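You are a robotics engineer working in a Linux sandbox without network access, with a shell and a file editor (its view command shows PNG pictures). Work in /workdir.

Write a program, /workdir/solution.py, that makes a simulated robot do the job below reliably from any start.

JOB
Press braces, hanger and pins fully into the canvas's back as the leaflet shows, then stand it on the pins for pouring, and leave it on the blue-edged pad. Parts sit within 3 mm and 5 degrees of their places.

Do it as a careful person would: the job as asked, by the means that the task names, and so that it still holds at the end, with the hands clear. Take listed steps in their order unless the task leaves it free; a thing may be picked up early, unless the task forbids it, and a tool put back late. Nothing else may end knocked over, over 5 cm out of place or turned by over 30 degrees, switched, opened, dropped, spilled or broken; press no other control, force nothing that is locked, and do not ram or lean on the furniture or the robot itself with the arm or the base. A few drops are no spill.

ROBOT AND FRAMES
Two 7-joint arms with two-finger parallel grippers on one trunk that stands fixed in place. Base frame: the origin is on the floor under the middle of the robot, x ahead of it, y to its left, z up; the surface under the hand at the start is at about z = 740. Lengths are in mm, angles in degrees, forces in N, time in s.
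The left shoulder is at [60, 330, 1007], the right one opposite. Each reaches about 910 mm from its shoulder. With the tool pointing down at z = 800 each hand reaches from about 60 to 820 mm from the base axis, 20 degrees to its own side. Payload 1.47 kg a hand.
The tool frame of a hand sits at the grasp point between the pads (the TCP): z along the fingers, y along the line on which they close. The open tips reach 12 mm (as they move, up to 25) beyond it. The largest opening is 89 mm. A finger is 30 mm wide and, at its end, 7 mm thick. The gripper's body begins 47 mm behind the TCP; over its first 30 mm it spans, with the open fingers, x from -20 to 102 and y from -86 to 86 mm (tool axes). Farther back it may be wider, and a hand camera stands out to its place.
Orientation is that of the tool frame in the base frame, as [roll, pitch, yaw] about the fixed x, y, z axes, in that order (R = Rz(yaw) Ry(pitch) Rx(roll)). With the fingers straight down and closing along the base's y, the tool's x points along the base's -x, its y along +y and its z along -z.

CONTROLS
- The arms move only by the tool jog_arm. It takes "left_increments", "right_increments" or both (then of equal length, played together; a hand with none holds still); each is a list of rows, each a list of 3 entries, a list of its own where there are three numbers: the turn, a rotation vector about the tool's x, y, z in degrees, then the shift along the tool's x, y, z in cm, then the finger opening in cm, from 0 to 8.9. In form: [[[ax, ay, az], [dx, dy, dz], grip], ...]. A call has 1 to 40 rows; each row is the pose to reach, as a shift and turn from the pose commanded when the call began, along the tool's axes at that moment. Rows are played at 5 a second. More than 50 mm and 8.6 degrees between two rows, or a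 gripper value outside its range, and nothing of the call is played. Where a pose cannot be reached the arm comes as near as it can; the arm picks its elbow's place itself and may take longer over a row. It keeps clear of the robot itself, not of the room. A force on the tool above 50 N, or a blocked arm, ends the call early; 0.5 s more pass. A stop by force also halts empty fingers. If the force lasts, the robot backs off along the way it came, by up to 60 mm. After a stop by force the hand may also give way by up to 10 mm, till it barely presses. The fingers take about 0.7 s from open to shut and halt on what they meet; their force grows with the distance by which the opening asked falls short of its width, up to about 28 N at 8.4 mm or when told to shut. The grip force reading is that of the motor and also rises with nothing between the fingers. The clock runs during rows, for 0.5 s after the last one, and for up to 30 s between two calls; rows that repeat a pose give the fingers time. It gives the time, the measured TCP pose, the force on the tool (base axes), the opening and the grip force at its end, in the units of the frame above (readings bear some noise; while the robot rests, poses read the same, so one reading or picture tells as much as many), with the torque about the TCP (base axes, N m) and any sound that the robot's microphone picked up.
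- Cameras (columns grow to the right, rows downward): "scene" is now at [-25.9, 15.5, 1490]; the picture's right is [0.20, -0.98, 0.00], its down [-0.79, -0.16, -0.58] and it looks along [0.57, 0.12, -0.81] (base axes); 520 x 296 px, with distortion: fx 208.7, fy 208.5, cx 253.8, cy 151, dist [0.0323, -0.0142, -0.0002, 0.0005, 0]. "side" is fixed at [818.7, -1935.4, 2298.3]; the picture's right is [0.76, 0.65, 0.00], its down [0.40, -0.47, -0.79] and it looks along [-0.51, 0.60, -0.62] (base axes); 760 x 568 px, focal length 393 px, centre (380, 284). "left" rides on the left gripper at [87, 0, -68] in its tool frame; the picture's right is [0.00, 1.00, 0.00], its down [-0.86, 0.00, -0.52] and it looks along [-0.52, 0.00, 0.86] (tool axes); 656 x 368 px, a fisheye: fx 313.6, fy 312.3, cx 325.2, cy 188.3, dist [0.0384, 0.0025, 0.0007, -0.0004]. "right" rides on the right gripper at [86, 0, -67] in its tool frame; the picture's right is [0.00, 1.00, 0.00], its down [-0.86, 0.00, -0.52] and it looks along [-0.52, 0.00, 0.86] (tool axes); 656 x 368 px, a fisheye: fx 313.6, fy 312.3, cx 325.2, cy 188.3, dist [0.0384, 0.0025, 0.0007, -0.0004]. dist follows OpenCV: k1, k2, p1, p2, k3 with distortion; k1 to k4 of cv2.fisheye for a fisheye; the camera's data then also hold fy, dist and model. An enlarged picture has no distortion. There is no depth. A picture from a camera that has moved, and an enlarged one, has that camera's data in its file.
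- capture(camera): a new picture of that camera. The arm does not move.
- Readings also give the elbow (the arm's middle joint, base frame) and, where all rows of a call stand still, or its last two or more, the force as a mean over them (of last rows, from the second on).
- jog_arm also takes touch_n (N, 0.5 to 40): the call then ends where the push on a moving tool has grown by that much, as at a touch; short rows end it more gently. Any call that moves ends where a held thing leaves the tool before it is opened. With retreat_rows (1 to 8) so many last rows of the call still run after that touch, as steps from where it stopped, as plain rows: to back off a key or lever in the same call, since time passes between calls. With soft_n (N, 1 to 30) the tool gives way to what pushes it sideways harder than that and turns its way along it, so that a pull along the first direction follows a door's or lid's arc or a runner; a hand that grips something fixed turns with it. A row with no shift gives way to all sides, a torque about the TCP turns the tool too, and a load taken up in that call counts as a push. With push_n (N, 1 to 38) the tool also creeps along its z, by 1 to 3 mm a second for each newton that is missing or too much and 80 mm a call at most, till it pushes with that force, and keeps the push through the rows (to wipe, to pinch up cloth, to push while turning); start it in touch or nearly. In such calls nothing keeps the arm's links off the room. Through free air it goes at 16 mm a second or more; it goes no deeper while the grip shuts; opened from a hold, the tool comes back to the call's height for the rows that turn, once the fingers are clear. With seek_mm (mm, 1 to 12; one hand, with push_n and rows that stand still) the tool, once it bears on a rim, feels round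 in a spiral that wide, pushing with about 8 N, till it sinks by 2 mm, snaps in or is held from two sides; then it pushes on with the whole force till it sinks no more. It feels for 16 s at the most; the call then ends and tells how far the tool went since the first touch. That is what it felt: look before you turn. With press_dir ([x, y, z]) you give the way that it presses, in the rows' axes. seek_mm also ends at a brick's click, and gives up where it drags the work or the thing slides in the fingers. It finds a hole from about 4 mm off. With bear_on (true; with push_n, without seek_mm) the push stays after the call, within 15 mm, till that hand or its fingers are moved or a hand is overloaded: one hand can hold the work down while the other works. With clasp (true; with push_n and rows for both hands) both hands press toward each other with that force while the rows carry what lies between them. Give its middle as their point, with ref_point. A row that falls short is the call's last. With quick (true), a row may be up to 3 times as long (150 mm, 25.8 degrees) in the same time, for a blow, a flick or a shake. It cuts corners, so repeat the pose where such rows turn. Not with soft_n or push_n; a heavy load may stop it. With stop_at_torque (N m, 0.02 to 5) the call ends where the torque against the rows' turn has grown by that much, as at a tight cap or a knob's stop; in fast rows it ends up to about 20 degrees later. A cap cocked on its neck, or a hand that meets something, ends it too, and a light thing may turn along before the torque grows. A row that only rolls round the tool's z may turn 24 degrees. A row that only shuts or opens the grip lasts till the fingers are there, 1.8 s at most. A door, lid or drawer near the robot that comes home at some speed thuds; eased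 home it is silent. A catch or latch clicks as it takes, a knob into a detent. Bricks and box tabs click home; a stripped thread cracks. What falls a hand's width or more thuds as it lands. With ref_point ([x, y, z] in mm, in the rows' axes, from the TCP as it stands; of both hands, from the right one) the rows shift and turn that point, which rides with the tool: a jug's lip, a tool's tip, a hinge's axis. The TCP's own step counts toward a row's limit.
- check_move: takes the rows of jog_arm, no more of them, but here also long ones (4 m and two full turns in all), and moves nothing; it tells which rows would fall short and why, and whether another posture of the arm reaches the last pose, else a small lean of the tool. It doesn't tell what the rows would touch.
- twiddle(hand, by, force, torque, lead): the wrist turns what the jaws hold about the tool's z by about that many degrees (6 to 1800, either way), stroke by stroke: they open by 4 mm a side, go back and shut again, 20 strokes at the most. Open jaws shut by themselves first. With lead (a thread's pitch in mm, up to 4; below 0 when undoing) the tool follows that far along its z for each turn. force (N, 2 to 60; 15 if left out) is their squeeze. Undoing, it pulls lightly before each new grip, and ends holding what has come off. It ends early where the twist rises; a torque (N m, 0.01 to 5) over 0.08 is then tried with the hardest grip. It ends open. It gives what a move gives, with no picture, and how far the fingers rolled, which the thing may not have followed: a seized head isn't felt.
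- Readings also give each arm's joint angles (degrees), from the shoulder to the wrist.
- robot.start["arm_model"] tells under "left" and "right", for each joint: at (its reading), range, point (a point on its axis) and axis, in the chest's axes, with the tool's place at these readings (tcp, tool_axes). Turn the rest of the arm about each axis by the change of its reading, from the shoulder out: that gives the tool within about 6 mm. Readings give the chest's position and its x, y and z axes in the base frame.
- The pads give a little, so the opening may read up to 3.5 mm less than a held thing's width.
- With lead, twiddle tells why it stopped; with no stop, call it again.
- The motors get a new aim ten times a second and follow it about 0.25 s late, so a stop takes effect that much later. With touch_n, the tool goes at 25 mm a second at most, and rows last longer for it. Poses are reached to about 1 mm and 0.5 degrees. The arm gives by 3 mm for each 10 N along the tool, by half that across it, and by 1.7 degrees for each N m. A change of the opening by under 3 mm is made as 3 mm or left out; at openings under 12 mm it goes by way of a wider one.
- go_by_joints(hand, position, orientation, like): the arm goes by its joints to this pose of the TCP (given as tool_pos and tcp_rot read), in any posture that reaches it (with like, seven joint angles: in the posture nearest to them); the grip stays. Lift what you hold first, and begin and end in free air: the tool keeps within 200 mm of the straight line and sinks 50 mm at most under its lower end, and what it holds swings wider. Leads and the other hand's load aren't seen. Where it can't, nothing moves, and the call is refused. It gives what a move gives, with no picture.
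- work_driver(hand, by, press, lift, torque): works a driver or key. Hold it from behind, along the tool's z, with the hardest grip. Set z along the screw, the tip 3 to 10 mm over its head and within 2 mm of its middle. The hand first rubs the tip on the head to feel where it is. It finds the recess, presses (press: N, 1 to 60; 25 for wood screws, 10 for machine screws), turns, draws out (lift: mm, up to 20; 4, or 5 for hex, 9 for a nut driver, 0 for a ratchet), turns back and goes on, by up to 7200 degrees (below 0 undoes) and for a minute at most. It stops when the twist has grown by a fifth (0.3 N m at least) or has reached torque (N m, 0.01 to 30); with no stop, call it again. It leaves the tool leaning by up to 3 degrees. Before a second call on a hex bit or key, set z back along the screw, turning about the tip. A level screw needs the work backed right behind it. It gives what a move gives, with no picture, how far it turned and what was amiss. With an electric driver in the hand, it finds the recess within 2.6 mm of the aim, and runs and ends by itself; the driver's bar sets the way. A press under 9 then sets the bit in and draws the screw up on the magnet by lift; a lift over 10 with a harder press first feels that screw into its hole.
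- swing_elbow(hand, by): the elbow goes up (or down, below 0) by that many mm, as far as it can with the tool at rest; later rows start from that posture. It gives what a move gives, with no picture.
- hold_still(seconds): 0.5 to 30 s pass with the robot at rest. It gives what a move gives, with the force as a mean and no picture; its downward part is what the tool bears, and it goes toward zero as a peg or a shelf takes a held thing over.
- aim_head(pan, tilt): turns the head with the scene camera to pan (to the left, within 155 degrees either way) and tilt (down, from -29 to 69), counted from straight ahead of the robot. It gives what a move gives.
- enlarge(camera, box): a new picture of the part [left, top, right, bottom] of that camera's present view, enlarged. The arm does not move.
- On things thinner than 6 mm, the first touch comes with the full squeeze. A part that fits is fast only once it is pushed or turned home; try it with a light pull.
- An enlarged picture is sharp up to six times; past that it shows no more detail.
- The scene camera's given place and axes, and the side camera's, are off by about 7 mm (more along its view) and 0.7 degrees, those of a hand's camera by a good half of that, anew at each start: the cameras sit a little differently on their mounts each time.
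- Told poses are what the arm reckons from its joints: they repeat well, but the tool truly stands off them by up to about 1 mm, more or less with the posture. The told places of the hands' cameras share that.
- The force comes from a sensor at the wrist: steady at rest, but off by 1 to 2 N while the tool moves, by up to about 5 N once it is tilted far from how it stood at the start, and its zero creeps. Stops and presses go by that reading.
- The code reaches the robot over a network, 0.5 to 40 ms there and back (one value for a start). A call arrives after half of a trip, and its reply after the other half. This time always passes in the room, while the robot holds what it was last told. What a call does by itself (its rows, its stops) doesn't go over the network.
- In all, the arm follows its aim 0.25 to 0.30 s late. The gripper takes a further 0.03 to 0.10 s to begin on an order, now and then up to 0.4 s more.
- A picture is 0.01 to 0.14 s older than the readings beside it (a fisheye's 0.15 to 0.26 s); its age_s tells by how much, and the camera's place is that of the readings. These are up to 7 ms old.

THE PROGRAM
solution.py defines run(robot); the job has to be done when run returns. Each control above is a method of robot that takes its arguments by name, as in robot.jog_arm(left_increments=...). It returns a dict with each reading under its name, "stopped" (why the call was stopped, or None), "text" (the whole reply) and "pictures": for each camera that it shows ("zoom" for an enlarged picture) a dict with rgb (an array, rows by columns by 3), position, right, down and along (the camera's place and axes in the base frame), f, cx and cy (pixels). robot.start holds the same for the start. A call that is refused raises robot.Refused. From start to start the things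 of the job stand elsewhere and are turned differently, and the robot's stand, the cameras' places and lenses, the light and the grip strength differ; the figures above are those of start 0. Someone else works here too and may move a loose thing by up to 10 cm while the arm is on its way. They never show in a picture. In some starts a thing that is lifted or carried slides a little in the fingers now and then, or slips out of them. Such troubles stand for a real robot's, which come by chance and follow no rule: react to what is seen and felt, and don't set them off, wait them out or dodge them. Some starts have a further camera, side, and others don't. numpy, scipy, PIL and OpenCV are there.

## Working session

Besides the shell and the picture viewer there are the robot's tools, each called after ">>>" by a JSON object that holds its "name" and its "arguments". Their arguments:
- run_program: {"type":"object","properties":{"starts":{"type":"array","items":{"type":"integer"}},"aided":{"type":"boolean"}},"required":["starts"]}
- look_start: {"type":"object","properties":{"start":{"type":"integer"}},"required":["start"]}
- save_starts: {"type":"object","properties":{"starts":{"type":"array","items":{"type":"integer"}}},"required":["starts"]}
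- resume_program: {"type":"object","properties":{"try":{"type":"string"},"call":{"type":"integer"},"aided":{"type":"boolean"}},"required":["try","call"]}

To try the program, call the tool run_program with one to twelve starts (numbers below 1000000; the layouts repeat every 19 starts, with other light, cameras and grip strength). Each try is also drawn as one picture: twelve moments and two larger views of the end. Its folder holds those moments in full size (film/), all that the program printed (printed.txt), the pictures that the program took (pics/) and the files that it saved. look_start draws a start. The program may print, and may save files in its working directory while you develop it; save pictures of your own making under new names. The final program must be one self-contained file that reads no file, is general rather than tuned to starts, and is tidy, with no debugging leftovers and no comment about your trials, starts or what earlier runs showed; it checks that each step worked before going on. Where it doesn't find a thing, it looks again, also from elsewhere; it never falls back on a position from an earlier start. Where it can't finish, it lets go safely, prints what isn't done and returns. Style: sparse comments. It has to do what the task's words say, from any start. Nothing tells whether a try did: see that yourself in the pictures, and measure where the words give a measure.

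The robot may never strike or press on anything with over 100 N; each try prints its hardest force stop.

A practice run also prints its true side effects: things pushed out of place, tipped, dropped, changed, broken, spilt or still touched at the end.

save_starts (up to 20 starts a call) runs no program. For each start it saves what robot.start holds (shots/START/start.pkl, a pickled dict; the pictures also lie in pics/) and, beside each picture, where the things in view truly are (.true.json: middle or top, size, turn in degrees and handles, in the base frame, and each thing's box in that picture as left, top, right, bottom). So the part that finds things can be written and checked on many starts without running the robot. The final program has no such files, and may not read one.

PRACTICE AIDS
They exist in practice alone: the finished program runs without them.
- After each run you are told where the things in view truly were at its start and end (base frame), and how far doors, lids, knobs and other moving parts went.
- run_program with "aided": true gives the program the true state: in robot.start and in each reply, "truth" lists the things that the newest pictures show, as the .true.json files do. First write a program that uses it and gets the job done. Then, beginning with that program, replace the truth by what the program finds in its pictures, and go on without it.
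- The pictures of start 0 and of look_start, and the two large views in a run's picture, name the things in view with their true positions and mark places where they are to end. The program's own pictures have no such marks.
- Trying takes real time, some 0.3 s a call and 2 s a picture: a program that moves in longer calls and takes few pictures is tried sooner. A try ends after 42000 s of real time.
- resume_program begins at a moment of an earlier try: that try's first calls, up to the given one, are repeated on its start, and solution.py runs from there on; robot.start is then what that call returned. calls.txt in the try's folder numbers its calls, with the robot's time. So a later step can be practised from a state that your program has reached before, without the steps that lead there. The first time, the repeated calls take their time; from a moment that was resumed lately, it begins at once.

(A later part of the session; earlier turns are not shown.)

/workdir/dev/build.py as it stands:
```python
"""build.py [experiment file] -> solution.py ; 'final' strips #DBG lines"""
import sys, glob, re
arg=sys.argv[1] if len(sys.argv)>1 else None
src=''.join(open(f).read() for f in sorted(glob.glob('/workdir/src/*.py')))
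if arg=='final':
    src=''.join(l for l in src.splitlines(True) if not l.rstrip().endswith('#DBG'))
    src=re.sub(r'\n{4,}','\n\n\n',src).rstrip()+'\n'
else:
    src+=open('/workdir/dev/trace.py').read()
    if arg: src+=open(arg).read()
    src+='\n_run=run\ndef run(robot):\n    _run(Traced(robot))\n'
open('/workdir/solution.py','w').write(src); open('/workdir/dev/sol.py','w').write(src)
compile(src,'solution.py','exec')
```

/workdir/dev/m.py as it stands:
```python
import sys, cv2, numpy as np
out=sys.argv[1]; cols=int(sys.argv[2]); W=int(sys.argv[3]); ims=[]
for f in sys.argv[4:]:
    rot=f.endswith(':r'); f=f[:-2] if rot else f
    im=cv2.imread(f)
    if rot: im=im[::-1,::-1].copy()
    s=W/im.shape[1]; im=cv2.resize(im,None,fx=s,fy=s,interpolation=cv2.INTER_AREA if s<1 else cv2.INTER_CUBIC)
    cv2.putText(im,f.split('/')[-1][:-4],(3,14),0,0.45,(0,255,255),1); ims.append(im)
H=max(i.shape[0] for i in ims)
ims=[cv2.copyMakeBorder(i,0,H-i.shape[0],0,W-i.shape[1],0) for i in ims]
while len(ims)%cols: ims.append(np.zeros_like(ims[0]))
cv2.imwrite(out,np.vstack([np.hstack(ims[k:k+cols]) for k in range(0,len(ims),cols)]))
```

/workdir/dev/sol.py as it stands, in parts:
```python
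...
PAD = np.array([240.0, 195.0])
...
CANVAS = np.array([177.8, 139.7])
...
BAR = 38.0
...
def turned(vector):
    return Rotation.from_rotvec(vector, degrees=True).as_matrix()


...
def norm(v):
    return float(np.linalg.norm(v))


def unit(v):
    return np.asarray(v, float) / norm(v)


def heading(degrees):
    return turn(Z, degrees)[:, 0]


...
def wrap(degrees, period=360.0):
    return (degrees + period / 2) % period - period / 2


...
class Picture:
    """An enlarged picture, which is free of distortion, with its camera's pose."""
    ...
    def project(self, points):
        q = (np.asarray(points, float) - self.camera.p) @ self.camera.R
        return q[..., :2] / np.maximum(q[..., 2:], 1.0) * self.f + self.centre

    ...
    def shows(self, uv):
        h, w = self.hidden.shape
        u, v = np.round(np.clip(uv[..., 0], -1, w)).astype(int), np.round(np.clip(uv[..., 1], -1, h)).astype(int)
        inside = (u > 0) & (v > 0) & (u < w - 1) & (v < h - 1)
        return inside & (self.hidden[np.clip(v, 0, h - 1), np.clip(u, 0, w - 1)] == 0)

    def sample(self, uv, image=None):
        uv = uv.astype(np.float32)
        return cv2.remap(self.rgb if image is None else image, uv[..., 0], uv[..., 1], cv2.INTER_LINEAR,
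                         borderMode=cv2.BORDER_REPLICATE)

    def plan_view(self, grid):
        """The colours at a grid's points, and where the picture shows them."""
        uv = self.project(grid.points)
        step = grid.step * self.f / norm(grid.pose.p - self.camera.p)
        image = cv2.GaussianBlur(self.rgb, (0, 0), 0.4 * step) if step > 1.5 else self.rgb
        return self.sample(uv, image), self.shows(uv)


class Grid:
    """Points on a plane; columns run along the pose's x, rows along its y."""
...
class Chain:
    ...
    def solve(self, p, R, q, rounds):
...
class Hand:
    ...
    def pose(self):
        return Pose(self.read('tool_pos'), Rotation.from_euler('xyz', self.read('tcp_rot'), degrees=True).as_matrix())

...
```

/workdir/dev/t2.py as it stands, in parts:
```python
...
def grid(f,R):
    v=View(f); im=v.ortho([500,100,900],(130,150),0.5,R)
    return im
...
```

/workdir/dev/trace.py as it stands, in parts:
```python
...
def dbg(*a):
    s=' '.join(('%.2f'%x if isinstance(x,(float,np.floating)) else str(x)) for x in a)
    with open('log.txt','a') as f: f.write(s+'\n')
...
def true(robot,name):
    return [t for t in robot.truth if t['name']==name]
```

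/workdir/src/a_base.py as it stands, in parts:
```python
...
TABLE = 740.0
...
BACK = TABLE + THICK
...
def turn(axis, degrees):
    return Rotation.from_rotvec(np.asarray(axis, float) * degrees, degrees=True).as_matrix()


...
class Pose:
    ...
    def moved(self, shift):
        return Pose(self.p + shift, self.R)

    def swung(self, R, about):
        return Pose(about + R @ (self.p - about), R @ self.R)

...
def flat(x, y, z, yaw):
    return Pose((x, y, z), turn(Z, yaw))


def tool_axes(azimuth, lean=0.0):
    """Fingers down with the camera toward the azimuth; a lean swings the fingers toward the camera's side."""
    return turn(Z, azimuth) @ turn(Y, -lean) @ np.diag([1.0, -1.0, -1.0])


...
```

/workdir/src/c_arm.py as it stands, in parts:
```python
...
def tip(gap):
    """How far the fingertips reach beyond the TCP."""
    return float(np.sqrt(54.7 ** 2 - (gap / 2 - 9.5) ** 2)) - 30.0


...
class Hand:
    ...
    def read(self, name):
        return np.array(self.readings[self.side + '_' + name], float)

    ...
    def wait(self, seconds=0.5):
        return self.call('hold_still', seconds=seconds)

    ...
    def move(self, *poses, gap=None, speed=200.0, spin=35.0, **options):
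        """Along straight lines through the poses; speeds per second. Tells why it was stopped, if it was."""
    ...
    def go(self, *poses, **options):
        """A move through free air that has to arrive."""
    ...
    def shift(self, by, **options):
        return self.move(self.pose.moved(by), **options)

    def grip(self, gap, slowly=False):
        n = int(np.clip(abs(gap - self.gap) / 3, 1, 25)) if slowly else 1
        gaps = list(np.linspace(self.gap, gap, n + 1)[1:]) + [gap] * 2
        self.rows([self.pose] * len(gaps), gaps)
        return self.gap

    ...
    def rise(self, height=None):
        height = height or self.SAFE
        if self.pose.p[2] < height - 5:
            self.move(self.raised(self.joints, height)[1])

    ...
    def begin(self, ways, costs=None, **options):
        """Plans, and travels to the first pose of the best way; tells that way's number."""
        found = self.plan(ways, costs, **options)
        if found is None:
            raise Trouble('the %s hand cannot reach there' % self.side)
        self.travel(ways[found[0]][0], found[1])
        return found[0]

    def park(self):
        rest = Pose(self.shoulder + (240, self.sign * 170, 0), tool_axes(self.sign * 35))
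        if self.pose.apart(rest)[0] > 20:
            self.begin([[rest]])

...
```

View /workdir/dev/a.png

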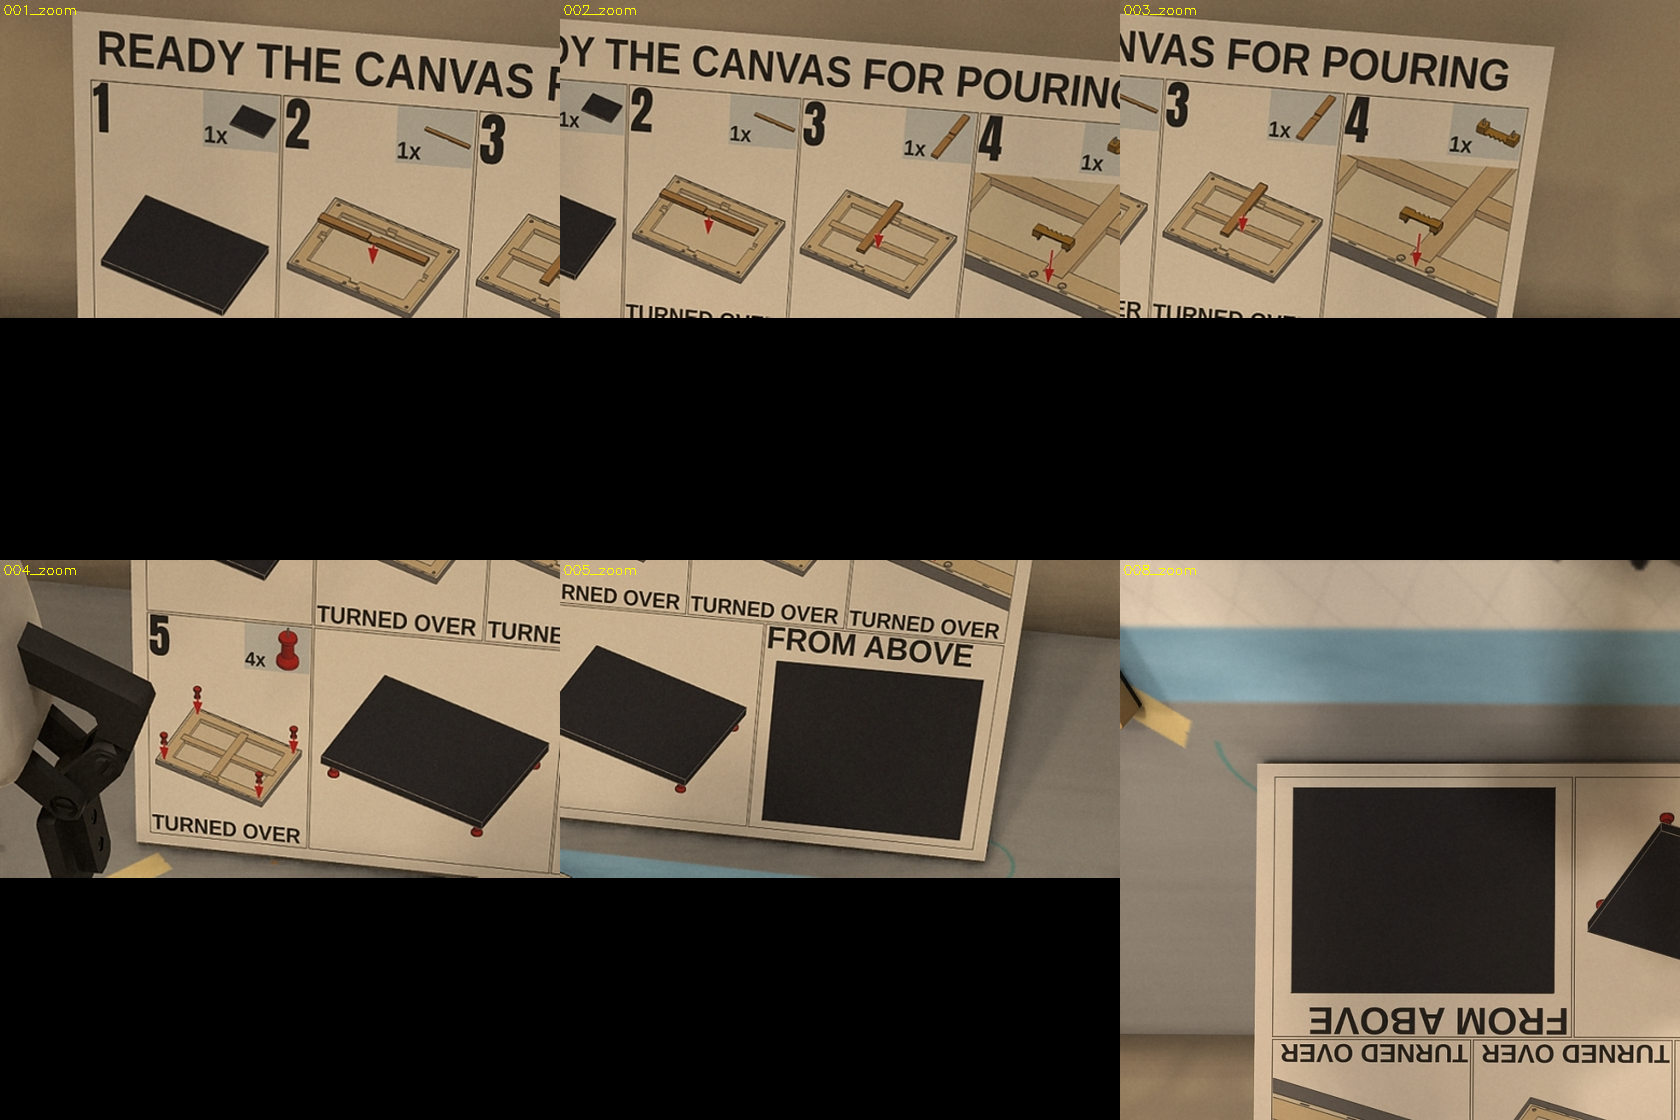

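```bash
cd /workdir && cat > dev/exp_lift.py <<'EOF'
def run(robot):
    readings=dict(robot.start); things={}
    L=Hand(robot,'left',things,readings); R=Hand(robot,'right',things,readings)
    t=true(robot,'pouring canvas')[0]; c=flat(t['centre'][0],t['centre'][1],BACK,t['yaw'])
    R.park()
    # grip the long bar at local -y or +y, whichever is nearer
    ways=[]
    for s in (1,-1):
        for az in (0,180):
            g=Pose(c([45,s*120.7,0])*[1,1,0]+[0,0,TABLE+3+tip(38)],tool_axes(c.yaw+az))
            ways.append([g.moved(60*Z),g])
    k=L.begin(ways,gap=60)
    g=ways[k][1]
    L.grip(60); L.go(g); L.wait(); dbg(L.force,L.read('torque'))
    L.grip(0,slowly=True); L.wait(); dbg('gap',L.gap,L.force,L.read('torque'),L.read('gripper_force'))
    for dz in (3,8,15,30,60):
        L.move(g.moved(dz*Z),speed=40); L.wait(1); dbg('dz',dz,L.gap,L.force,L.read('torque'),L.read('gripper_force'))
        robot.enlarge(camera='side',box=[300,150,520,320]); dbg(true(robot,'pouring canvas'))
    L.move(g.moved(3*Z),speed=40)
    g2=g.moved(3*Z).swung(turn(Z,25),c.p)
    L.move(g2,spin=15); L.wait(); dbg('turned',L.gap,L.force,L.read('torque'))
    robot.capture(camera='scene'); dbg(true(robot,'pouring canvas'))
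    L.move(g2.moved([-30,-40,0]),speed=60); L.wait(); dbg('moved',L.gap,L.force,L.read('torque'))
    robot.capture(camera='scene'); dbg(true(robot,'pouring canvas'))
    L.shift(-3*Z); L.grip(60); L.rise()
    # tip height by touch
    for gap in (0,22,38):
        p=Pose([450,-20,TABLE+40],tool_axes(0)); L.begin([[p]]); L.grip(gap); L.move(p.moved(-25*Z),touch_n=4,speed=15); L.wait(); dbg('touch',gap,L.gap,L.pose,L.force, tip(L.gap)); L.shift(30*Z)
EOF
python3 dev/build.py dev/exp_lift.py
```

```text
(no output)
```

>>> {"name": "run_program", "arguments": {"starts": [1], "aided": true}}

```text
start 1: the program crashed; ended at 57 s after 43 calls; force stops 1, the hardest at 50 N; side effects: pour canvas is still touched; picture: runs/008_start1/film.png
truly, at the start (base frame, mm): blue-edged pad top [505.0, 120.0, 740.0], turned -90.0 degrees; pouring canvas middle [490.0, 149.0, 749.0], turned 69.0 degrees; long brace middle [554.0, 501.0, 765.0], turned -19.0 degrees; short brace middle [536.0, 448.0, 765.0], turned -109.0 degrees; sawtooth hanger middle [444.0, -145.0, 746.0], turned -94.0 degrees; red push pin middle [328.0, -235.0, 750.0], turned -178.0 degrees; red push pin middle [375.0, -187.0, 750.0], turned -22.0 degrees; red push pin middle [712.0, -161.0, 750.0], turned -145.0 degrees; red push pin middle [511.0, -283.0, 750.0], turned -94.0 degrees; pin block middle [606.0, -149.0, 750.0], turned -97.0 degrees; brace rest middle [545.0, 475.0, 750.0], turned -109.0 degrees; leaflet middle [821.0, 145.0, 873.0], turned -90.0 degrees
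truly, at the end (base frame, mm): blue-edged pad top [505.0, 120.0, 740.0], turned -90.0 degrees; pouring canvas middle [462.0, 126.0, 749.0], turned 94.0 degrees; long brace middle [554.0, 501.0, 765.0], turned -19.0 degrees; short brace middle [536.0, 448.0, 765.0], turned -109.0 degrees; sawtooth hanger middle [444.0, -145.0, 746.0], turned -94.0 degrees; red push pin middle [328.0, -235.0, 750.0], turned -178.0 degrees; red push pin middle [375.0, -187.0, 750.0], turned -22.0 degrees; red push pin middle [712.0, -161.0, 750.0], turned -145.0 degrees; red push pin middle [511.0, -283.0, 750.0], turned -94.0 degrees; pin block middle [606.0, -149.0, 750.0], turned -97.0 degrees; leaflet middle [821.0, 145.0, 873.0], turned -90.0 degrees
Traceback (most recent call last):
  File "solution.py", line 544, in run
    _run(Traced(robot))
    ~~~~^^^^^^^^^^^^^^^
  File "solution.py", line 540, in run
    p=Pose([450,-20,TABLE+40],tool_axes(0)); L.begin([[p]]); L.grip(gap); L.move(p.moved(-25*Z),touch_n=4,speed=15); L.wait(); dbg('touch',gap,L.gap,L.pose,L.force, tip(L.gap)); L.shift(30*Z)
                                             ~~~~~~~^^^^^^^
  File "solution.py", line 433, in begin
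    self.travel(ways[found[0]][0], found[1])
    ~~~~~~~~~~~^^^^^^^^^^^^^^^^^^^^^^^^^^^^^
  File "solution.py", line 417, in travel
    return self.go(pose)
           ~~~~~~~^^^^^^
  File "solution.py", line 330, in go
    raise Trouble('the %s hand did not get to its place (%s)' % (self.side, stopped or 'out of reach'))
<run_path>.Trouble: the left hand did not get to its place (stopped in row 1 (left hand): the force on the tool passed its limit at 50 N (the readings are from after the stop); the commanded pose is now the measured one)
```

```bash
cd /workdir && cut -c1-260 runs/008_start1/log.txt | tail -55; python3 dev/m.py dev/a.png 3 520 runs/008_start1/pics/*zoom.png
```

```text
  #1 2s go_ r [473.8, -417.4, 1002.7] [-175.6, 7.9, 75.6] F [0.2, -0.1, 0.5] g 88.90 q [-41, -7, 32, 117, -4, 74, -84]   
  #2 4s go_ r [299.2, -499.6, 1007.5] [179.9, -0.2, -35.3] F [0.6, 0.0, 0.2] g 88.90 q [-63, -40, 22, 142, 14, 76, -14]   
  #3 5s jog r [300.5, -500.8, 1005.9] [-179.7, 0.3, -34.7] F [0.4, -0.1, 0.0] g 88.90 q [-63, -39, 21, 142, 14, 76, -15]   
  #4 6s go_ l [507.8, 196.1, 1035.0] [177.4, 6.4, -145.2] F [-0.3, 0.1, -0.4] g 88.90 q [34, -4, -14, 110, -8, 72, -122]   
  #5 8s go_ l [618.9, 147.1, 870.2] [180.0, 0.0, -111.1] F [-0.1, 0.1, -0.4] g 88.90 q [17, 28, 1, 96, -1, 56, -92]   
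  #6 9s jog l [618.6, 148.8, 826.9] [-179.9, 0.0, -111.0] F [0.1, -0.1, 0.2] g 88.90 q [17, 31, 1, 98, -1, 51, -92]   
  #7 10s jog l [618.6, 148.9, 826.8] [-179.9, 0.0, -111.0] F [0.0, 0.0, 0.1] g 60.10 q [17, 31, 1, 98, -1, 51, -92]   
  #8 11s jog l [618.9, 147.6, 767.6] [-179.9, 0.0, -111.1] F [0.3, 0.0, 0.3] g 60.10 q [17, 37, 2, 99, -2, 44, -92]   
[0. 0. 0.] [ 0.    0.   -0.01]
  #10 21s jog l [619.4, 147.2, 767.9] [179.7, 0.0, -111.1] F [-2.1, 0.9, 4.9] g 37.60 q [17, 38, 2, 98, -2, 44, -92]   
gap 37.60 [-0.6  0.7  6.9] [0.08 0.42 0.02] 27.5
  #12 22s jog l [617.9, 147.9, 767.9] [179.8, 0.0, -111.0] F [1.3, -1.0, 1.1] g 37.60 q [17, 37, 2, 99, -2, 44, -92]   
dz 3 37.60 [-0.6 -0.5 -0.2] [ 0.02 -0.22  0.01] 27.4
  #14 pic {'camera': 'side', 'box': [300, 150, 520, 320]}
[{'name': 'pouring canvas', 'centre': [490.0, 150.0, 749.0], 'size': [356.0, 279.0, 18.0], 'yaw': 69.0, 'tilt': 0, 'foot_top_z': [740.0, 758.0]}]
  #15 25s jog l [619.1, 147.5, 773.8] [-179.1, 0.3, -110.5] F [0.1, 0.1, -2.8] g 37.60 q [17, 36, 2, 100, -2, 43, -91]   
dz 8 37.60 [-0.1  0.3 -3.1] [-0.05 -0.4   0.  ] 28.0
  #17 pic {'camera': 'side', 'box': [300, 150, 520, 320]}
[{'name': 'pouring canvas', 'centre': [492.0, 148.0, 754.0], 'size': [356.0, 279.0, 18.0], 'yaw': 69.0, 'tilt': 1, 'foot_top_z': [743.0, 765.0]}]
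  #18 28s jog l [618.9, 148.0, 783.2] [179.7, 0.2, -111.0] F [0.2, 0.1, -3.0] g 37.60 q [17, 36, 2, 99, -2, 46, -92]   
dz 15 37.60 [ 0.1  0.1 -3.2] [-0.02 -0.36  0.  ] 27.7
  #20 pic {'camera': 'side', 'box': [300, 150, 520, 320]}
[{'name': 'pouring canvas', 'centre': [491.0, 150.0, 764.0], 'size': [356.0, 279.0, 18.0], 'yaw': 69.0, 'tilt': 0, 'foot_top_z': [754.0, 774.0]}]
  #21 30s jog l [619.1, 148.1, 797.1] [-179.8, -0.2, -111.1] F [0.2, 0.1, -3.1] g 37.60 q [16, 34, 2, 99, -1, 47, -92]   
dz 30 37.60 [ 0.1  0.  -3.2] [-0.01 -0.37  0.  ] 27.3
  #23 pic {'camera': 'side', 'box': [300, 150, 520, 320]}
[{'name': 'pouring canvas', 'centre': [491.0, 150.0, 777.0], 'size': [356.0, 279.0, 18.0], 'yaw': 69.0, 'tilt': 0, 'foot_top_z': [767.0, 787.0]}]
  #24 33s jog l [618.8, 147.4, 827.5] [179.7, -0.1, -111.1] F [0.2, -0.1, -3.3] g 37.60 q [16, 32, 2, 97, -2, 51, -92]   
dz 60 37.60 [ 0.2 -0.2 -3.3] [ 0.01 -0.34 -0.01] 27.1
  #26 pic {'camera': 'side', 'box': [300, 150, 520, 320]}
[{'name': 'pouring canvas', 'centre': [491.0, 149.0, 808.0], 'size': [356.0, 279.0, 18.0], 'yaw': 69.0, 'tilt': 0, 'foot_top_z': [799.0, 818.0]}]
  #27 37s jog l [619.1, 147.6, 770.0] [-179.8, 0.0, -111.1] F [-0.1, -0.1, -2.7] g 37.60 q [16, 37, 2, 99, -2, 44, -92]   
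  #28 39s jog l [606.8, 202.9, 770.2] [180.0, 0.3, -86.1] F [0.2, 0.0, -3.2] g 37.60 q [16, 33, -3, 106, 2, 41, -74]   
turned 37.60 [-0.5  0.2 -3.1] [ 0.12 -0.39 -0.01]
  #30 pic {'camera': 'scene'}
[{'name': 'pouring canvas', 'centre': [490.0, 151.0, 751.0], 'size': [356.0, 279.0, 18.0], 'yaw': 94.0, 'tilt': 0, 'foot_top_z': [740.0, 761.0]}]
  #31 42s jog l [577.4, 162.2, 770.3] [-179.8, 0.0, -85.7] F [0.2, 0.1, -3.1] g 37.60 q [20, 30, -2, 111, 1, 39, -69]   
moved 37.60 [ 0.4 -0.1 -3. ] [ 0.16 -0.28  0.01]
  #33 pic {'camera': 'scene'}
[{'name': 'pouring canvas', 'centre': [461.0, 109.0, 750.0], 'size': [356.0, 279.0, 18.0], 'yaw': 94.0, 'tilt': 0, 'foot_top_z': [741.0, 760.0]}]
  #34 44s jog l [577.7, 162.6, 768.1] [179.8, -0.1, -85.7] F [0.5, 0.1, 0.1] g 37.60 q [19, 30, -2, 111, 2, 39, -69]   
  #35 46s jog l [577.9, 161.6, 766.1] [179.8, -0.2, -85.7] F [-0.2, -0.2, -0.1] g 60.10 q [20, 31, -2, 111, 2, 39, -69]   
  #36 47s jog l [576.2, 162.0, 869.9] [179.8, -0.2, -85.7] F [0.1, -0.5, -0.3] g 60.10 q [21, 20, -4, 108, 2, 52, -69]   
  #37 50s go_ l [449.9, -20.2, 869.3] [-179.9, -0.1, 0.3] F [0.1, 0.0, -0.1] g 60.10 q [51, 17, -10, 113, 3, 51, 40]   
  #38 52s jog l [449.5, -19.8, 780.8] [-180.0, -0.2, -0.3] F [0.4, -0.4, -0.4] g 60.10 q [50, 26, -8, 116, 5, 38, 38]   
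  #39 53s jog l [450.4, -20.2, 781.9] [179.7, 0.0, -0.4] F [0.3, 0.0, 2.6] g 0.00 q [49, 26, -8, 116, 6, 38, 37]   
  #40 54s jog l [450.2, -20.2, 782.0] [179.8, 0.1, -0.4] F [0.3, -0.4, -0.1] g 0.00 q [49, 26, -8, 116, 6, 39, 38] {'touch_n': 4} stopped in row 2 (left hand): the force on the tool changed by as much as was asked; the commanded pose now lies on the row's line
touch 0 0.00 <[450.3 -20.2 782. ] [179.8   0.1  -0.4]> [ 0.4 -0.3 -0.2] 23.87
  #42 56s jog l [450.2, -19.8, 811.1] [179.8, 0.1, -0.4] F [-0.2, -0.5, -0.6] g 0.00 q [49, 22, -8, 115, 5, 42, 38]   
  #43 57s jog l [448.1, -19.4, 782.1] [-179.3, 0.5, 0.1] F [0.4, -0.5, 0.3] g 0.00 q [49, 26, -8, 115, 5, 40, 39]  stopped in row 1 (left hand): the force on the tool passed its limit at 50 N (the readings are from after the stop); the commanded pose is now th
```

View /workdir/dev/a.png

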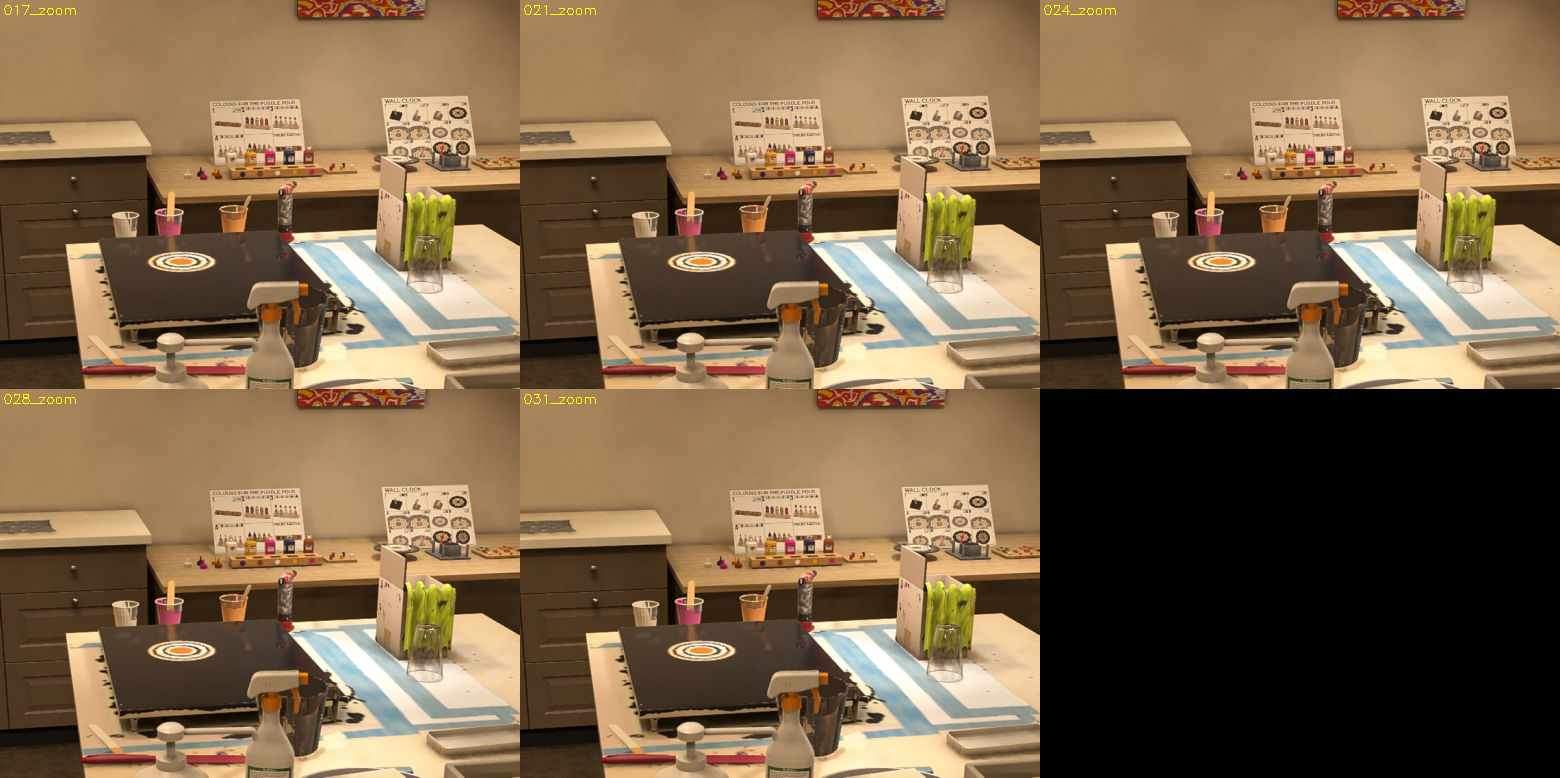

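```bash
cd /workdir
cat > src/d_outline.py <<'EOF'
def loop(corners, z=0.0):
    points = [(x, y, z) for x, y in corners]
    return list(zip(points, points[1:] + points[:1]))


def rectangle(a, b, z=0.0, x=0.0, y=0.0):
    return loop([(x + a, y + b), (x - a, y + b), (x - a, y - b), (x + a, y - b)], z)


def circle(radius, x, y, z=0.0):
    return loop([(x, y) + radius * heading(a)[:2] for a in range(0, 360, 45)], z)


def corners(half):
    return np.array([(x, y, z) for x in (1, -1) for y in (1, -1) for z in (1, -1)]) * half


def along_edges(edges, step):
    """Points spread along the edges, and the edges' directions there."""
    points, directions = [], []
    for a, b in np.array(edges, float):
        n = max(1, round(norm(b - a) / step))
        points += [a + (b - a) * (k + 0.5) / n for k in range(n)]
        directions += [unit(b - a)] * n
    return np.array(points), np.array(directions)


def edge_field(pictures, grid, faint):
    """The direction of the edges in a plan view, as a vector of twice the angle and of a length up to one."""
    total, seen = 0, 0
    for picture in pictures:
        rgb, shown = picture.plan_view(grid)
        level = cv2.GaussianBlur(np.log(rgb + 12), (0, 0), 0.7)
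        gx, gy = (cv2.Sobel(level, -1, dx, 1 - dx, scale=1 / 8) for dx in (1, 0))
        field = cv2.GaussianBlur(np.dstack([(gy * gy - gx * gx).sum(2), -2 * (gx * gy).sum(2)]), (0, 0), 0.6)
        shown = cv2.erode(shown.astype(np.uint8), np.ones((5, 5)))[..., None]
        total = total + shown * field / (np.linalg.norm(field, axis=2, keepdims=True) + 3 * faint ** 2)
        seen = seen + shown
    return (total / np.maximum(seen, 1)).astype(np.float32)


def match(image, grid, template, yaws, count, apart):
    """The best places of a template, which is a function of the yaw, in a plan view: (score, pose), best first."""
    best, best_yaw = np.full(image.shape[:2], -9.0), np.zeros(image.shape[:2])
    for yaw in yaws:
        pattern = template(yaw).astype(np.float32)
        n = len(pattern) // 2
        score = cv2.matchTemplate(cv2.copyMakeBorder(image, n, n, n, n, cv2.BORDER_CONSTANT), pattern, cv2.TM_CCORR)
        best_yaw[score > best] = yaw
        best = np.maximum(best, score)
    found = []
    for _ in range(count):
        row, column = np.unravel_index(best.argmax(), best.shape)
        found.append((best[row, column], Pose(grid.at(column, row), grid.pose.R @ turn(Z, best_yaw[row, column]))))
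        cv2.circle(best, (int(column), int(row)), int(apart / grid.step), -9.0, -1)
    return found


def search(pictures, grid, edges, yaws, count=1, apart=20.0, faint=0.03):
    """Where a flat outline lies in the grid's plane."""
    points, directions = along_edges(edges, grid.step / 2)
    n = int(np.linalg.norm(points[:, :2], axis=1).max() / grid.step) + 2

    def template(yaw):
        at = np.round(points @ turn(Z, yaw).T / grid.step).astype(int) + n
        angle = 2 * (np.arctan2(directions[:, 1], directions[:, 0]) + np.radians(yaw))
        pattern = np.zeros((2 * n + 1, 2 * n + 1, 2))
        np.add.at(pattern, (at[:, 1], at[:, 0]), np.stack([np.cos(angle), np.sin(angle)], 1) / len(points))
        return pattern

    return match(edge_field(pictures, grid, faint), grid, template, yaws, count, apart)


def nudged(pose, by):
    """Shifted and turned in its own axes."""
    return pose @ Pose(by[:3], turned(by[3:]))


def edges_near(picture, points, directions, reach, faint):
    """For points on an outline: which are shown, the edge found near each, its normal, the scale and its strength."""
    uv = picture.project(points)
    tangent = picture.project(points + directions) - uv
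    tangent /= np.linalg.norm(tangent, axis=1, keepdims=True) + 1e-9
    normal = tangent[:, ::-1] * (1, -1)
    scale = picture.f / np.linalg.norm(points - picture.camera.p, axis=1)
    span = max(2.5, reach * np.median(scale))
    offsets = np.arange(-np.ceil(2 * span) - 4, np.ceil(2 * span) + 5) / 2
    probes = uv[:, None] + offsets[:, None] * normal[:, None]
    shown = picture.shows(probes).all(1)
    level = np.log(sum(picture.sample(probes + s * tangent[:, None]) for s in (-2, -1, 0, 1, 2)) / 5 + 12)
    slope = np.linalg.norm(level[:, 4:] + level[:, 3:-1] - level[:, 1:-3] - level[:, :-4], axis=2) / 3
    offsets = offsets[2:-2]
    left, middle, right = slope[:, :-2], slope[:, 1:-1], slope[:, 2:]
    worth = (middle >= left) * (middle > right) * np.sqrt(middle) * np.exp(-(offsets[1:-1] / span) ** 2)
    pick = np.arange(len(uv)), worth.argmax(1)
    fine = 0.25 * (left - right)[pick] / np.minimum((left - 2 * middle + right)[pick], -1e-9)
    strength = (worth[pick] > 0) * middle[pick] ** 2 / (middle[pick] ** 2 + 3 * faint ** 2)
    return shown, uv + (offsets[1:-1][pick[1]] + np.clip(fine, -0.5, 0.5))[:, None] * normal, normal, scale, strength


LEVEL = (20, 20, 0.01, 0.01, 0.01, 20)


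def fit_outline(pictures, pose, edges, reaches=(4, 2, 1), doubt=LEVEL, step=3.0, faint=0.02):
    """Moves an outline onto the pictures' edges, each way as freely as the doubt says.

    Tells the pose, and the share of the outline in view that lies on an edge.
    """
    points, directions = along_edges(edges, step)
    doubt, by, share = np.array(doubt, float), np.zeros(6), 0.0
    for reach in reaches:
        now = nudged(pose, by)
        found = [edges_near(p, now(points), directions @ now.R.T, reach, faint) for p in pictures]
        weight = np.concatenate([strength[shown] for shown, _, _, _, strength in found])
        if len(weight) < 8:
            return pose, 0.0

        def misses(by):
            at = nudged(pose, by)(points)
            return np.concatenate([(((p.project(at) - uv) * normal).sum(1) / scale)[shown]
                                   for p, (shown, uv, normal, scale, _) in zip(pictures, found)])

        for _ in range(5):
            miss = misses(by)
            J = np.stack([misses(by + 0.01 * d) - miss for d in np.eye(6)], 1) / 0.01
            w = weight / (1 + (3 * miss / reach) ** 2) / reach ** 2
            by = by - np.linalg.solve(J.T * w @ J + np.diag(doubt ** -2), J.T * w @ miss + by / doubt ** 2)
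        share = float(np.mean(weight * np.exp(-(1.5 * misses(by) / reach) ** 2)))
    return nudged(pose, by), share


EOF
cat > dev/off.py <<'EOF'
import sys, glob, json, time
sys.path.insert(0,'/workdir/dev')
import sol
from sol import *
sol.dbg=lambda *a: print(*a)
def load(f,corr=Pose()):
    d=json.load(open(f[:-4]+'.json')); d['rgb']=cv2.imread(f)[:,:,::-1].copy(); p=Picture(d,corr); p.name=f; return p
def truth(n):
    out={}
    for f in sorted(glob.glob('/workdir/shots/%d/pics/*.true.json'%(n%19))):
        for t in json.load(open(f))['things']:
            c=t.get('centre',t.get('top'))
            l=out.setdefault(t['name'],[])
            if not any(np.allclose(c,o[0]) for o in l): l.append((np.array(c),t['yaw'],t.get('tilt')))
    return out
SETS={int(d.split('start')[1]):sorted(glob.glob(d+'/pics/*zoom.png')) for d in glob.glob('/workdir/runs/00[67]_start*')}
def draw(p,pose=None,edges=(),im=None,col=(0,255,0),k=1):
    if im is None: im=cv2.resize(np.clip(p.rgb,0,255).astype(np.uint8)[:,:,::-1].copy(),None,fx=k,fy=k,interpolation=cv2.INTER_CUBIC)
    for e in edges:
        a,b=((p.project(pose(e))+0.5)*k-0.5)*16
        cv2.line(im,tuple(int(v) for v in a),tuple(int(v) for v in b),col,1,cv2.LINE_AA,4)
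    return im
def mont(ims,cols,W=None,out='/workdir/dev/a.png'):
    if W: ims=[cv2.resize(i,None,fx=W/i.shape[1],fy=W/i.shape[1],interpolation=cv2.INTER_AREA) for i in ims]
    H=max(i.shape[0] for i in ims); W=max(i.shape[1] for i in ims)
    ims=[cv2.copyMakeBorder(i,0,H-i.shape[0],0,W-i.shape[1],0) for i in ims]
    while len(ims)%cols: ims.append(np.zeros_like(ims[0]))
    cv2.imwrite(out,np.vstack([np.hstack(ims[k:k+cols]) for k in range(0,len(ims),cols)]))
EOF
cat > dev/t3.py <<'EOF'
from off import *
FR=rectangle(*CANVAS)+rectangle(*(CANVAS-BAR))
BL=rectangle(55,90)
HG=loop([(24.5,0),(24.5,8),(14.5,8),(14.5,1.5),(-14.5,1.5),(-14.5,8),(-24.5,8),(-24.5,0)])
LB=rectangle(153.5,12.5)+[((s*12.8,-12.5,0),(s*12.8,12.5,0)) for s in(1,-1)]; SB=rectangle(115,12.5)
for n in sorted(SETS):
    P=[load(f) for f in SETS[n]]; T=truth(n); t0=time.time()
    def rep(name,f,per):
        c,yaw,_=T[name][0]; print('  ',name,[round(float(s),2) for s,_ in f],np.round(f[0][1].p-c,1)[:2],round(wrap(f[0][1].yaw-yaw,per),1),'%.1fs'%(time.time()-t0))
    print(n)
    g=Grid(flat(600,50,BACK,0),(300,400),4); rep('pouring canvas',search(P[:1],g,FR,range(0,180,2),2,60),180)
    g=Grid(flat(600,50,TABLE,0),(360,450),4); rep('blue-edged pad',search(P[:1],g,rectangle(*PAD)+rectangle(*(PAD-36)),range(0,180,2),2,60),180)
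    pad=T['blue-edged pad'][0][0]
    g=Grid(flat(pad[0],pad[1]-340,760,0),(280,220),2.5); rep('pin block',search(P[4:5],g,BL,range(0,180,2),2,40),180)
    g=Grid(flat(pad[0],pad[1]-340,752,0),(260,200),1.0); rep('sawtooth hanger',search(P[5:7],g,HG,range(0,360,5),3,25),180)
    g=Grid(flat(pad[0],pad[1]+340,770,0),(280,150),2); rep('long brace',search(P[3:4],g,LB,np.arange(0,180,1.5),2,15),180)
    rep('short brace',search(P[3:4],g,SB,np.arange(0,180,1.5),3,15),90)
EOF
python3 dev/build.py dev/exp_lift.py && cd dev && python3 t3.py
```

```text
3
   pouring canvas [0.79, 0.35] [  4. -10.] 1.0 0.5s
   blue-edged pad [0.56, 0.37] [  5. -12.] 0.0 1.2s
   pin block [0.85, 0.44] [0.  2.5] 0.0 1.7s
   sawtooth hanger [0.8, 0.6, 0.59] [ 5. -2.] 1.0 3.2s
   long brace [0.7, 0.63] [-1. -1.] -1.0 4.2s
   short brace [0.81, 0.71, 0.7] [-2.  1.] -1.0 5.0s
5
   pouring canvas [0.73, 0.48] [-27.  -4.] 0.0 0.5s
   blue-edged pad [0.68, 0.5] [-19.   0.] 0.0 1.3s
   pin block [0.87, 0.43] [ 7.5 -5. ] 0.0 1.8s
   sawtooth hanger [0.82, 0.63, 0.62] [-2. -4.] -0.0 3.2s
   long brace [0.81, 0.7] [-3.  0.] 0.0 4.1s
   short brace [0.83, 0.82, 0.78] [ 26. -84.] -15.0 4.9s
8
   pouring canvas [0.75, 0.41] [4. 0.] 1.0 0.5s
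   blue-edged pad [0.69, 0.47] [3. 0.] 0.0 1.3s
   pin block [0.88, 0.5] [-5.  3.] -1.0 2.0s
   sawtooth hanger [0.81, 0.62, 0.61] [-5. -2.] -2.0 3.6s
   long brace [0.72, 0.67] [1. 3.] 1.0 4.6s
   short brace [0.8, 0.74, 0.73] [4. 1.] 1.0 5.6s
10
   pouring canvas [0.79, 0.43] [-4.  9.] -1.0 0.7s
   blue-edged pad [0.68, 0.51] [-5.  8.] 0.0 1.5s
   pin block [0.86, 0.49] [-2.  4.] 1.0 2.1s
   sawtooth hanger [0.82, 0.6, 0.6] [-8.  0.] 2.0 3.6s
   long brace [0.7, 0.62] [-8.  1.] 0.5 4.6s
   short brace [0.81, 0.74, 0.73] [-8.  2.] 0.5 5.4s
12
   pouring canvas [0.78, 0.41] [19. 11.] -1.0 0.5s
   blue-edged pad [0.53, 0.44] [15.  6.] 0.0 1.3s
   pin block [0.88, 0.43] [-6.5  3. ] 0.0 1.9s
   sawtooth hanger [0.85, 0.68, 0.62] [0. 8.] -0.0 3.6s
   long brace [0.67, 0.64] [ -83. -105.] 1.0 4.6s
   short brace [0.75, 0.74, 0.73] [-1.  1.] 1.0 5.5s
13
   pouring canvas [0.75, 0.43] [-2.  8.] -1.0 0.8s
   blue-edged pad [0.62, 0.48] [-1. 10.] 0.0 1.6s
   pin block [0.84, 0.51] [-5. -1.] -1.0 2.2s
   sawtooth hanger [0.77, 0.61, 0.6] [ 2. -2.] -1.0 3.8s
   long brace [0.8, 0.68] [0. 3.] -0.5 4.9s
   short brace [0.78, 0.78, 0.77] [ -3. -87.] -5.0 5.7s
14
   pouring canvas [0.78, 0.42] [19. -6.] 0.0 0.5s
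   blue-edged pad [0.52, 0.47] [19. -6.] 0.0 1.2s
   pin block [0.79, 0.44] [-0.5  1. ] 0.0 1.7s
   sawtooth hanger [0.75, 0.66, 0.59] [ 1. -7.] -1.0 3.2s
   long brace [0.77, 0.67] [-1. -2.] 0.5 4.3s
   short brace [0.78, 0.75, 0.73] [-1. -2.] 0.5 5.1s
16
   pouring canvas [0.79, 0.43] [-18.  -5.] 0.0 0.5s
   blue-edged pad [0.6, 0.43] [-15. -10.] 0.0 1.2s
   pin block [0.81, 0.59] [0. 0.] 0.0 1.6s
   sawtooth hanger [0.61, 0.6, 0.6] [-253.  -86.] 3.0 2.9s
   long brace [0.74, 0.59] [ 1. -2.] 0.0 3.8s
   short brace [0.8, 0.69, 0.69] [ 2. -1.] 0.0 4.6s
18
   pouring canvas [0.79, 0.4] [-10.   4.] 0.0 0.6s
   blue-edged pad [0.64, 0.45] [-9.  2.] 0.0 1.4s
   pin block [0.86, 0.46] [2.5 0. ] 0.0 1.9s
   sawtooth hanger [0.67, 0.64, 0.61] [-4. -6.] 3.0 3.5s
   long brace [0.76, 0.69] [1. 1.] -0.5 4.5s
   short brace [0.77, 0.74, 0.74] [1. 1.] -0.5 5.2s
```

```bash
cd /workdir/dev && cat > t4.py <<'EOF'
from off import *
ims=[]
for n in sorted(SETS):
    p=load(SETS[n][0]); ims.append(draw(p))
mont(ims,3)
import subprocess
for n in range(19):
    T=truth(n); pad=T['blue-edged pad'][0][0]
    if 'leaflet' in T: print(n, T['leaflet'][0][0]-pad, T['leaflet'][0][1])
EOF
python3 t4.py; python3 - <<'EOF'
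import pickle
d=pickle.load(open('/workdir/shots/0/start.pkl','rb')); print(d['arm_model']['left']['range']); print({k:(v if k!='rgb' else v.shape) for k,v in d['pictures']['scene'].items()})
EOF
```

```text
0 [329. 101. 133.] -85.0
1 [316.  25. 133.] -90.0
2 [327.   3. 133.] -88.0
9 [287.  57. 133.] -90.0
13 [ 280. -138.  133.] -81.0
14 [347.   3. 133.] -91.0
18 [343. -13. 133.] -89.0
[[-175.0, 175.0], [-116.0, 118.0], [-175.0, 175.0], [-3.0, 181.0], [-175.0, 175.0], [-95.0, 178.0], [-175.0, 175.0]]
{'position': array([ -25.9,   15.5, 1490. ]), 'right': array([ 0.2006, -0.9797,  0.    ]), 'down': array([-0.7947, -0.1628, -0.5848]), 'along': array([ 0.5729,  0.1173, -0.8112]), 'f': 208.7, 'cx': 253.8, 'cy': 151.0, 'fy': 208.5, 'dist': array([ 0.0323, -0.0142, -0.0002,  0.0005,  0.    ]), 'model': 'radial', 'age_s': 0.14, 'rgb': (296, 520, 3)}
```

View /workdir/dev/a.png

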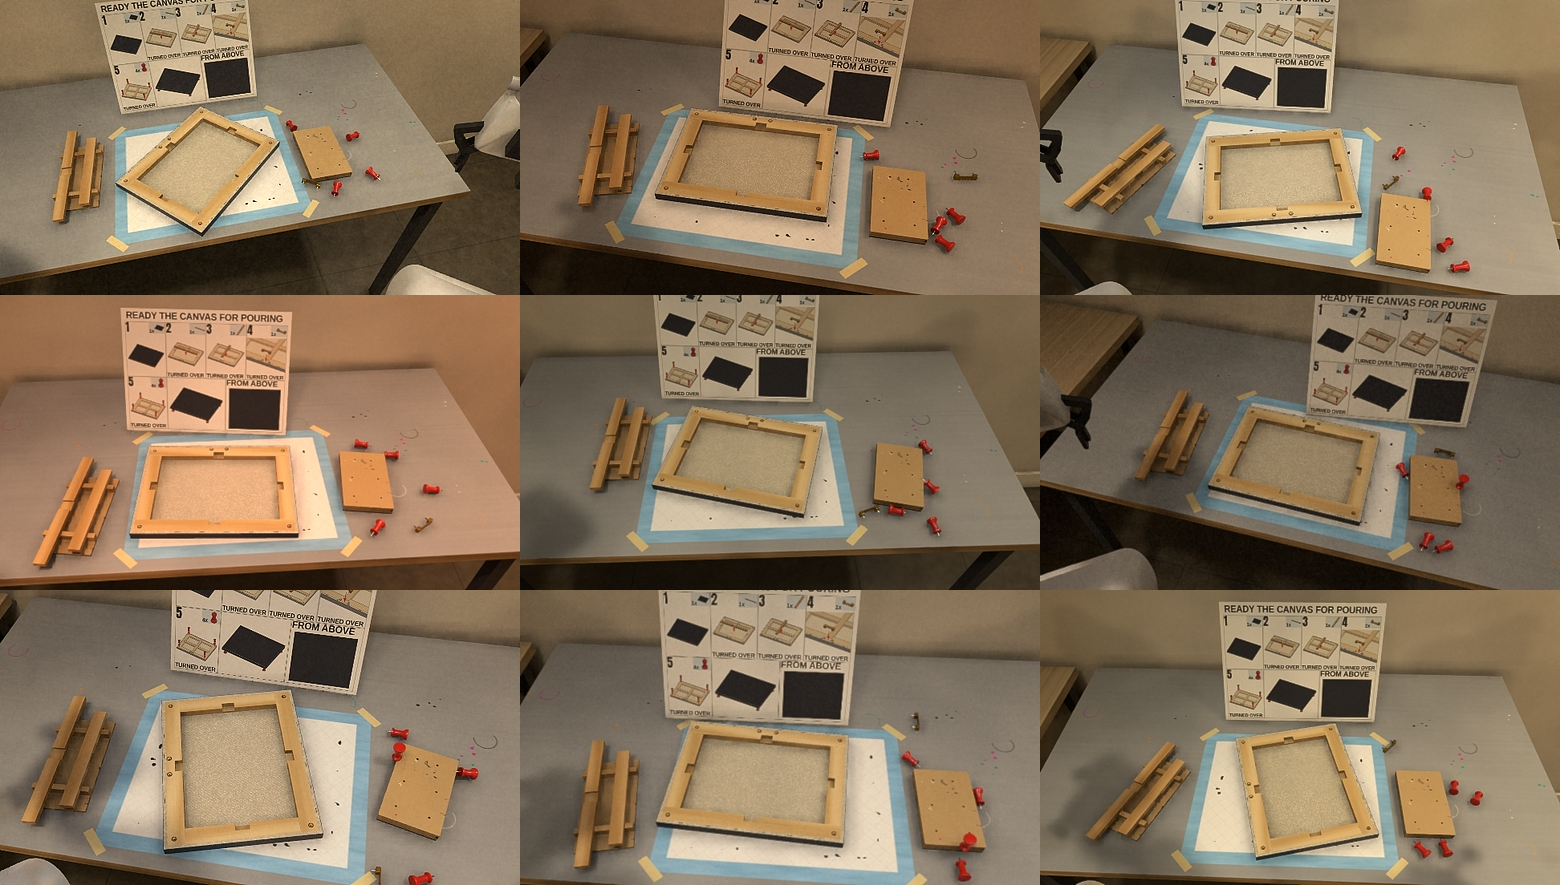

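```bash
cd /workdir/dev && cat > t4.py <<'EOF'
from off import *
ims=[]
for n in (18,13,14):
    p=load(SETS[n][0]); T=truth(n)
    FR=rectangle(*CANVAS)+rectangle(*(CANVAS-BAR))
    c,yaw,_=T['pouring canvas'][0]
    f=search([p],Grid(flat(600,50,BACK,0),(300,400),4),FR,range(0,180,2))[0][1]; f,_=fit_outline([p],f,FR,(8,4))
    p.camera=p.camera.moved((c-f.p)*[1,1,0])
    l,ly,_=T['leaflet'][0]
    lean=28
    foot=flat(l[0],l[1],TABLE,ly)@Pose((0,-96.5,0),turn(X,90-lean))
    g=Grid(foot@Pose((0,150,0)),(250,180),1)
    im=p.plan_view(g)[0][::-1,:,::-1].astype(np.uint8).copy()
    for x in (-210,0,210): cv2.line(im,(250+x,0),(250+x,360),(0,255,0),1)
    for y in (0,100,300): cv2.line(im,(0,330-y),(500,330-y),(0,255,0),1)
    ims.append(im)
mont(ims,3)
EOF
python3 t4.py
```

```text
(no output)
```

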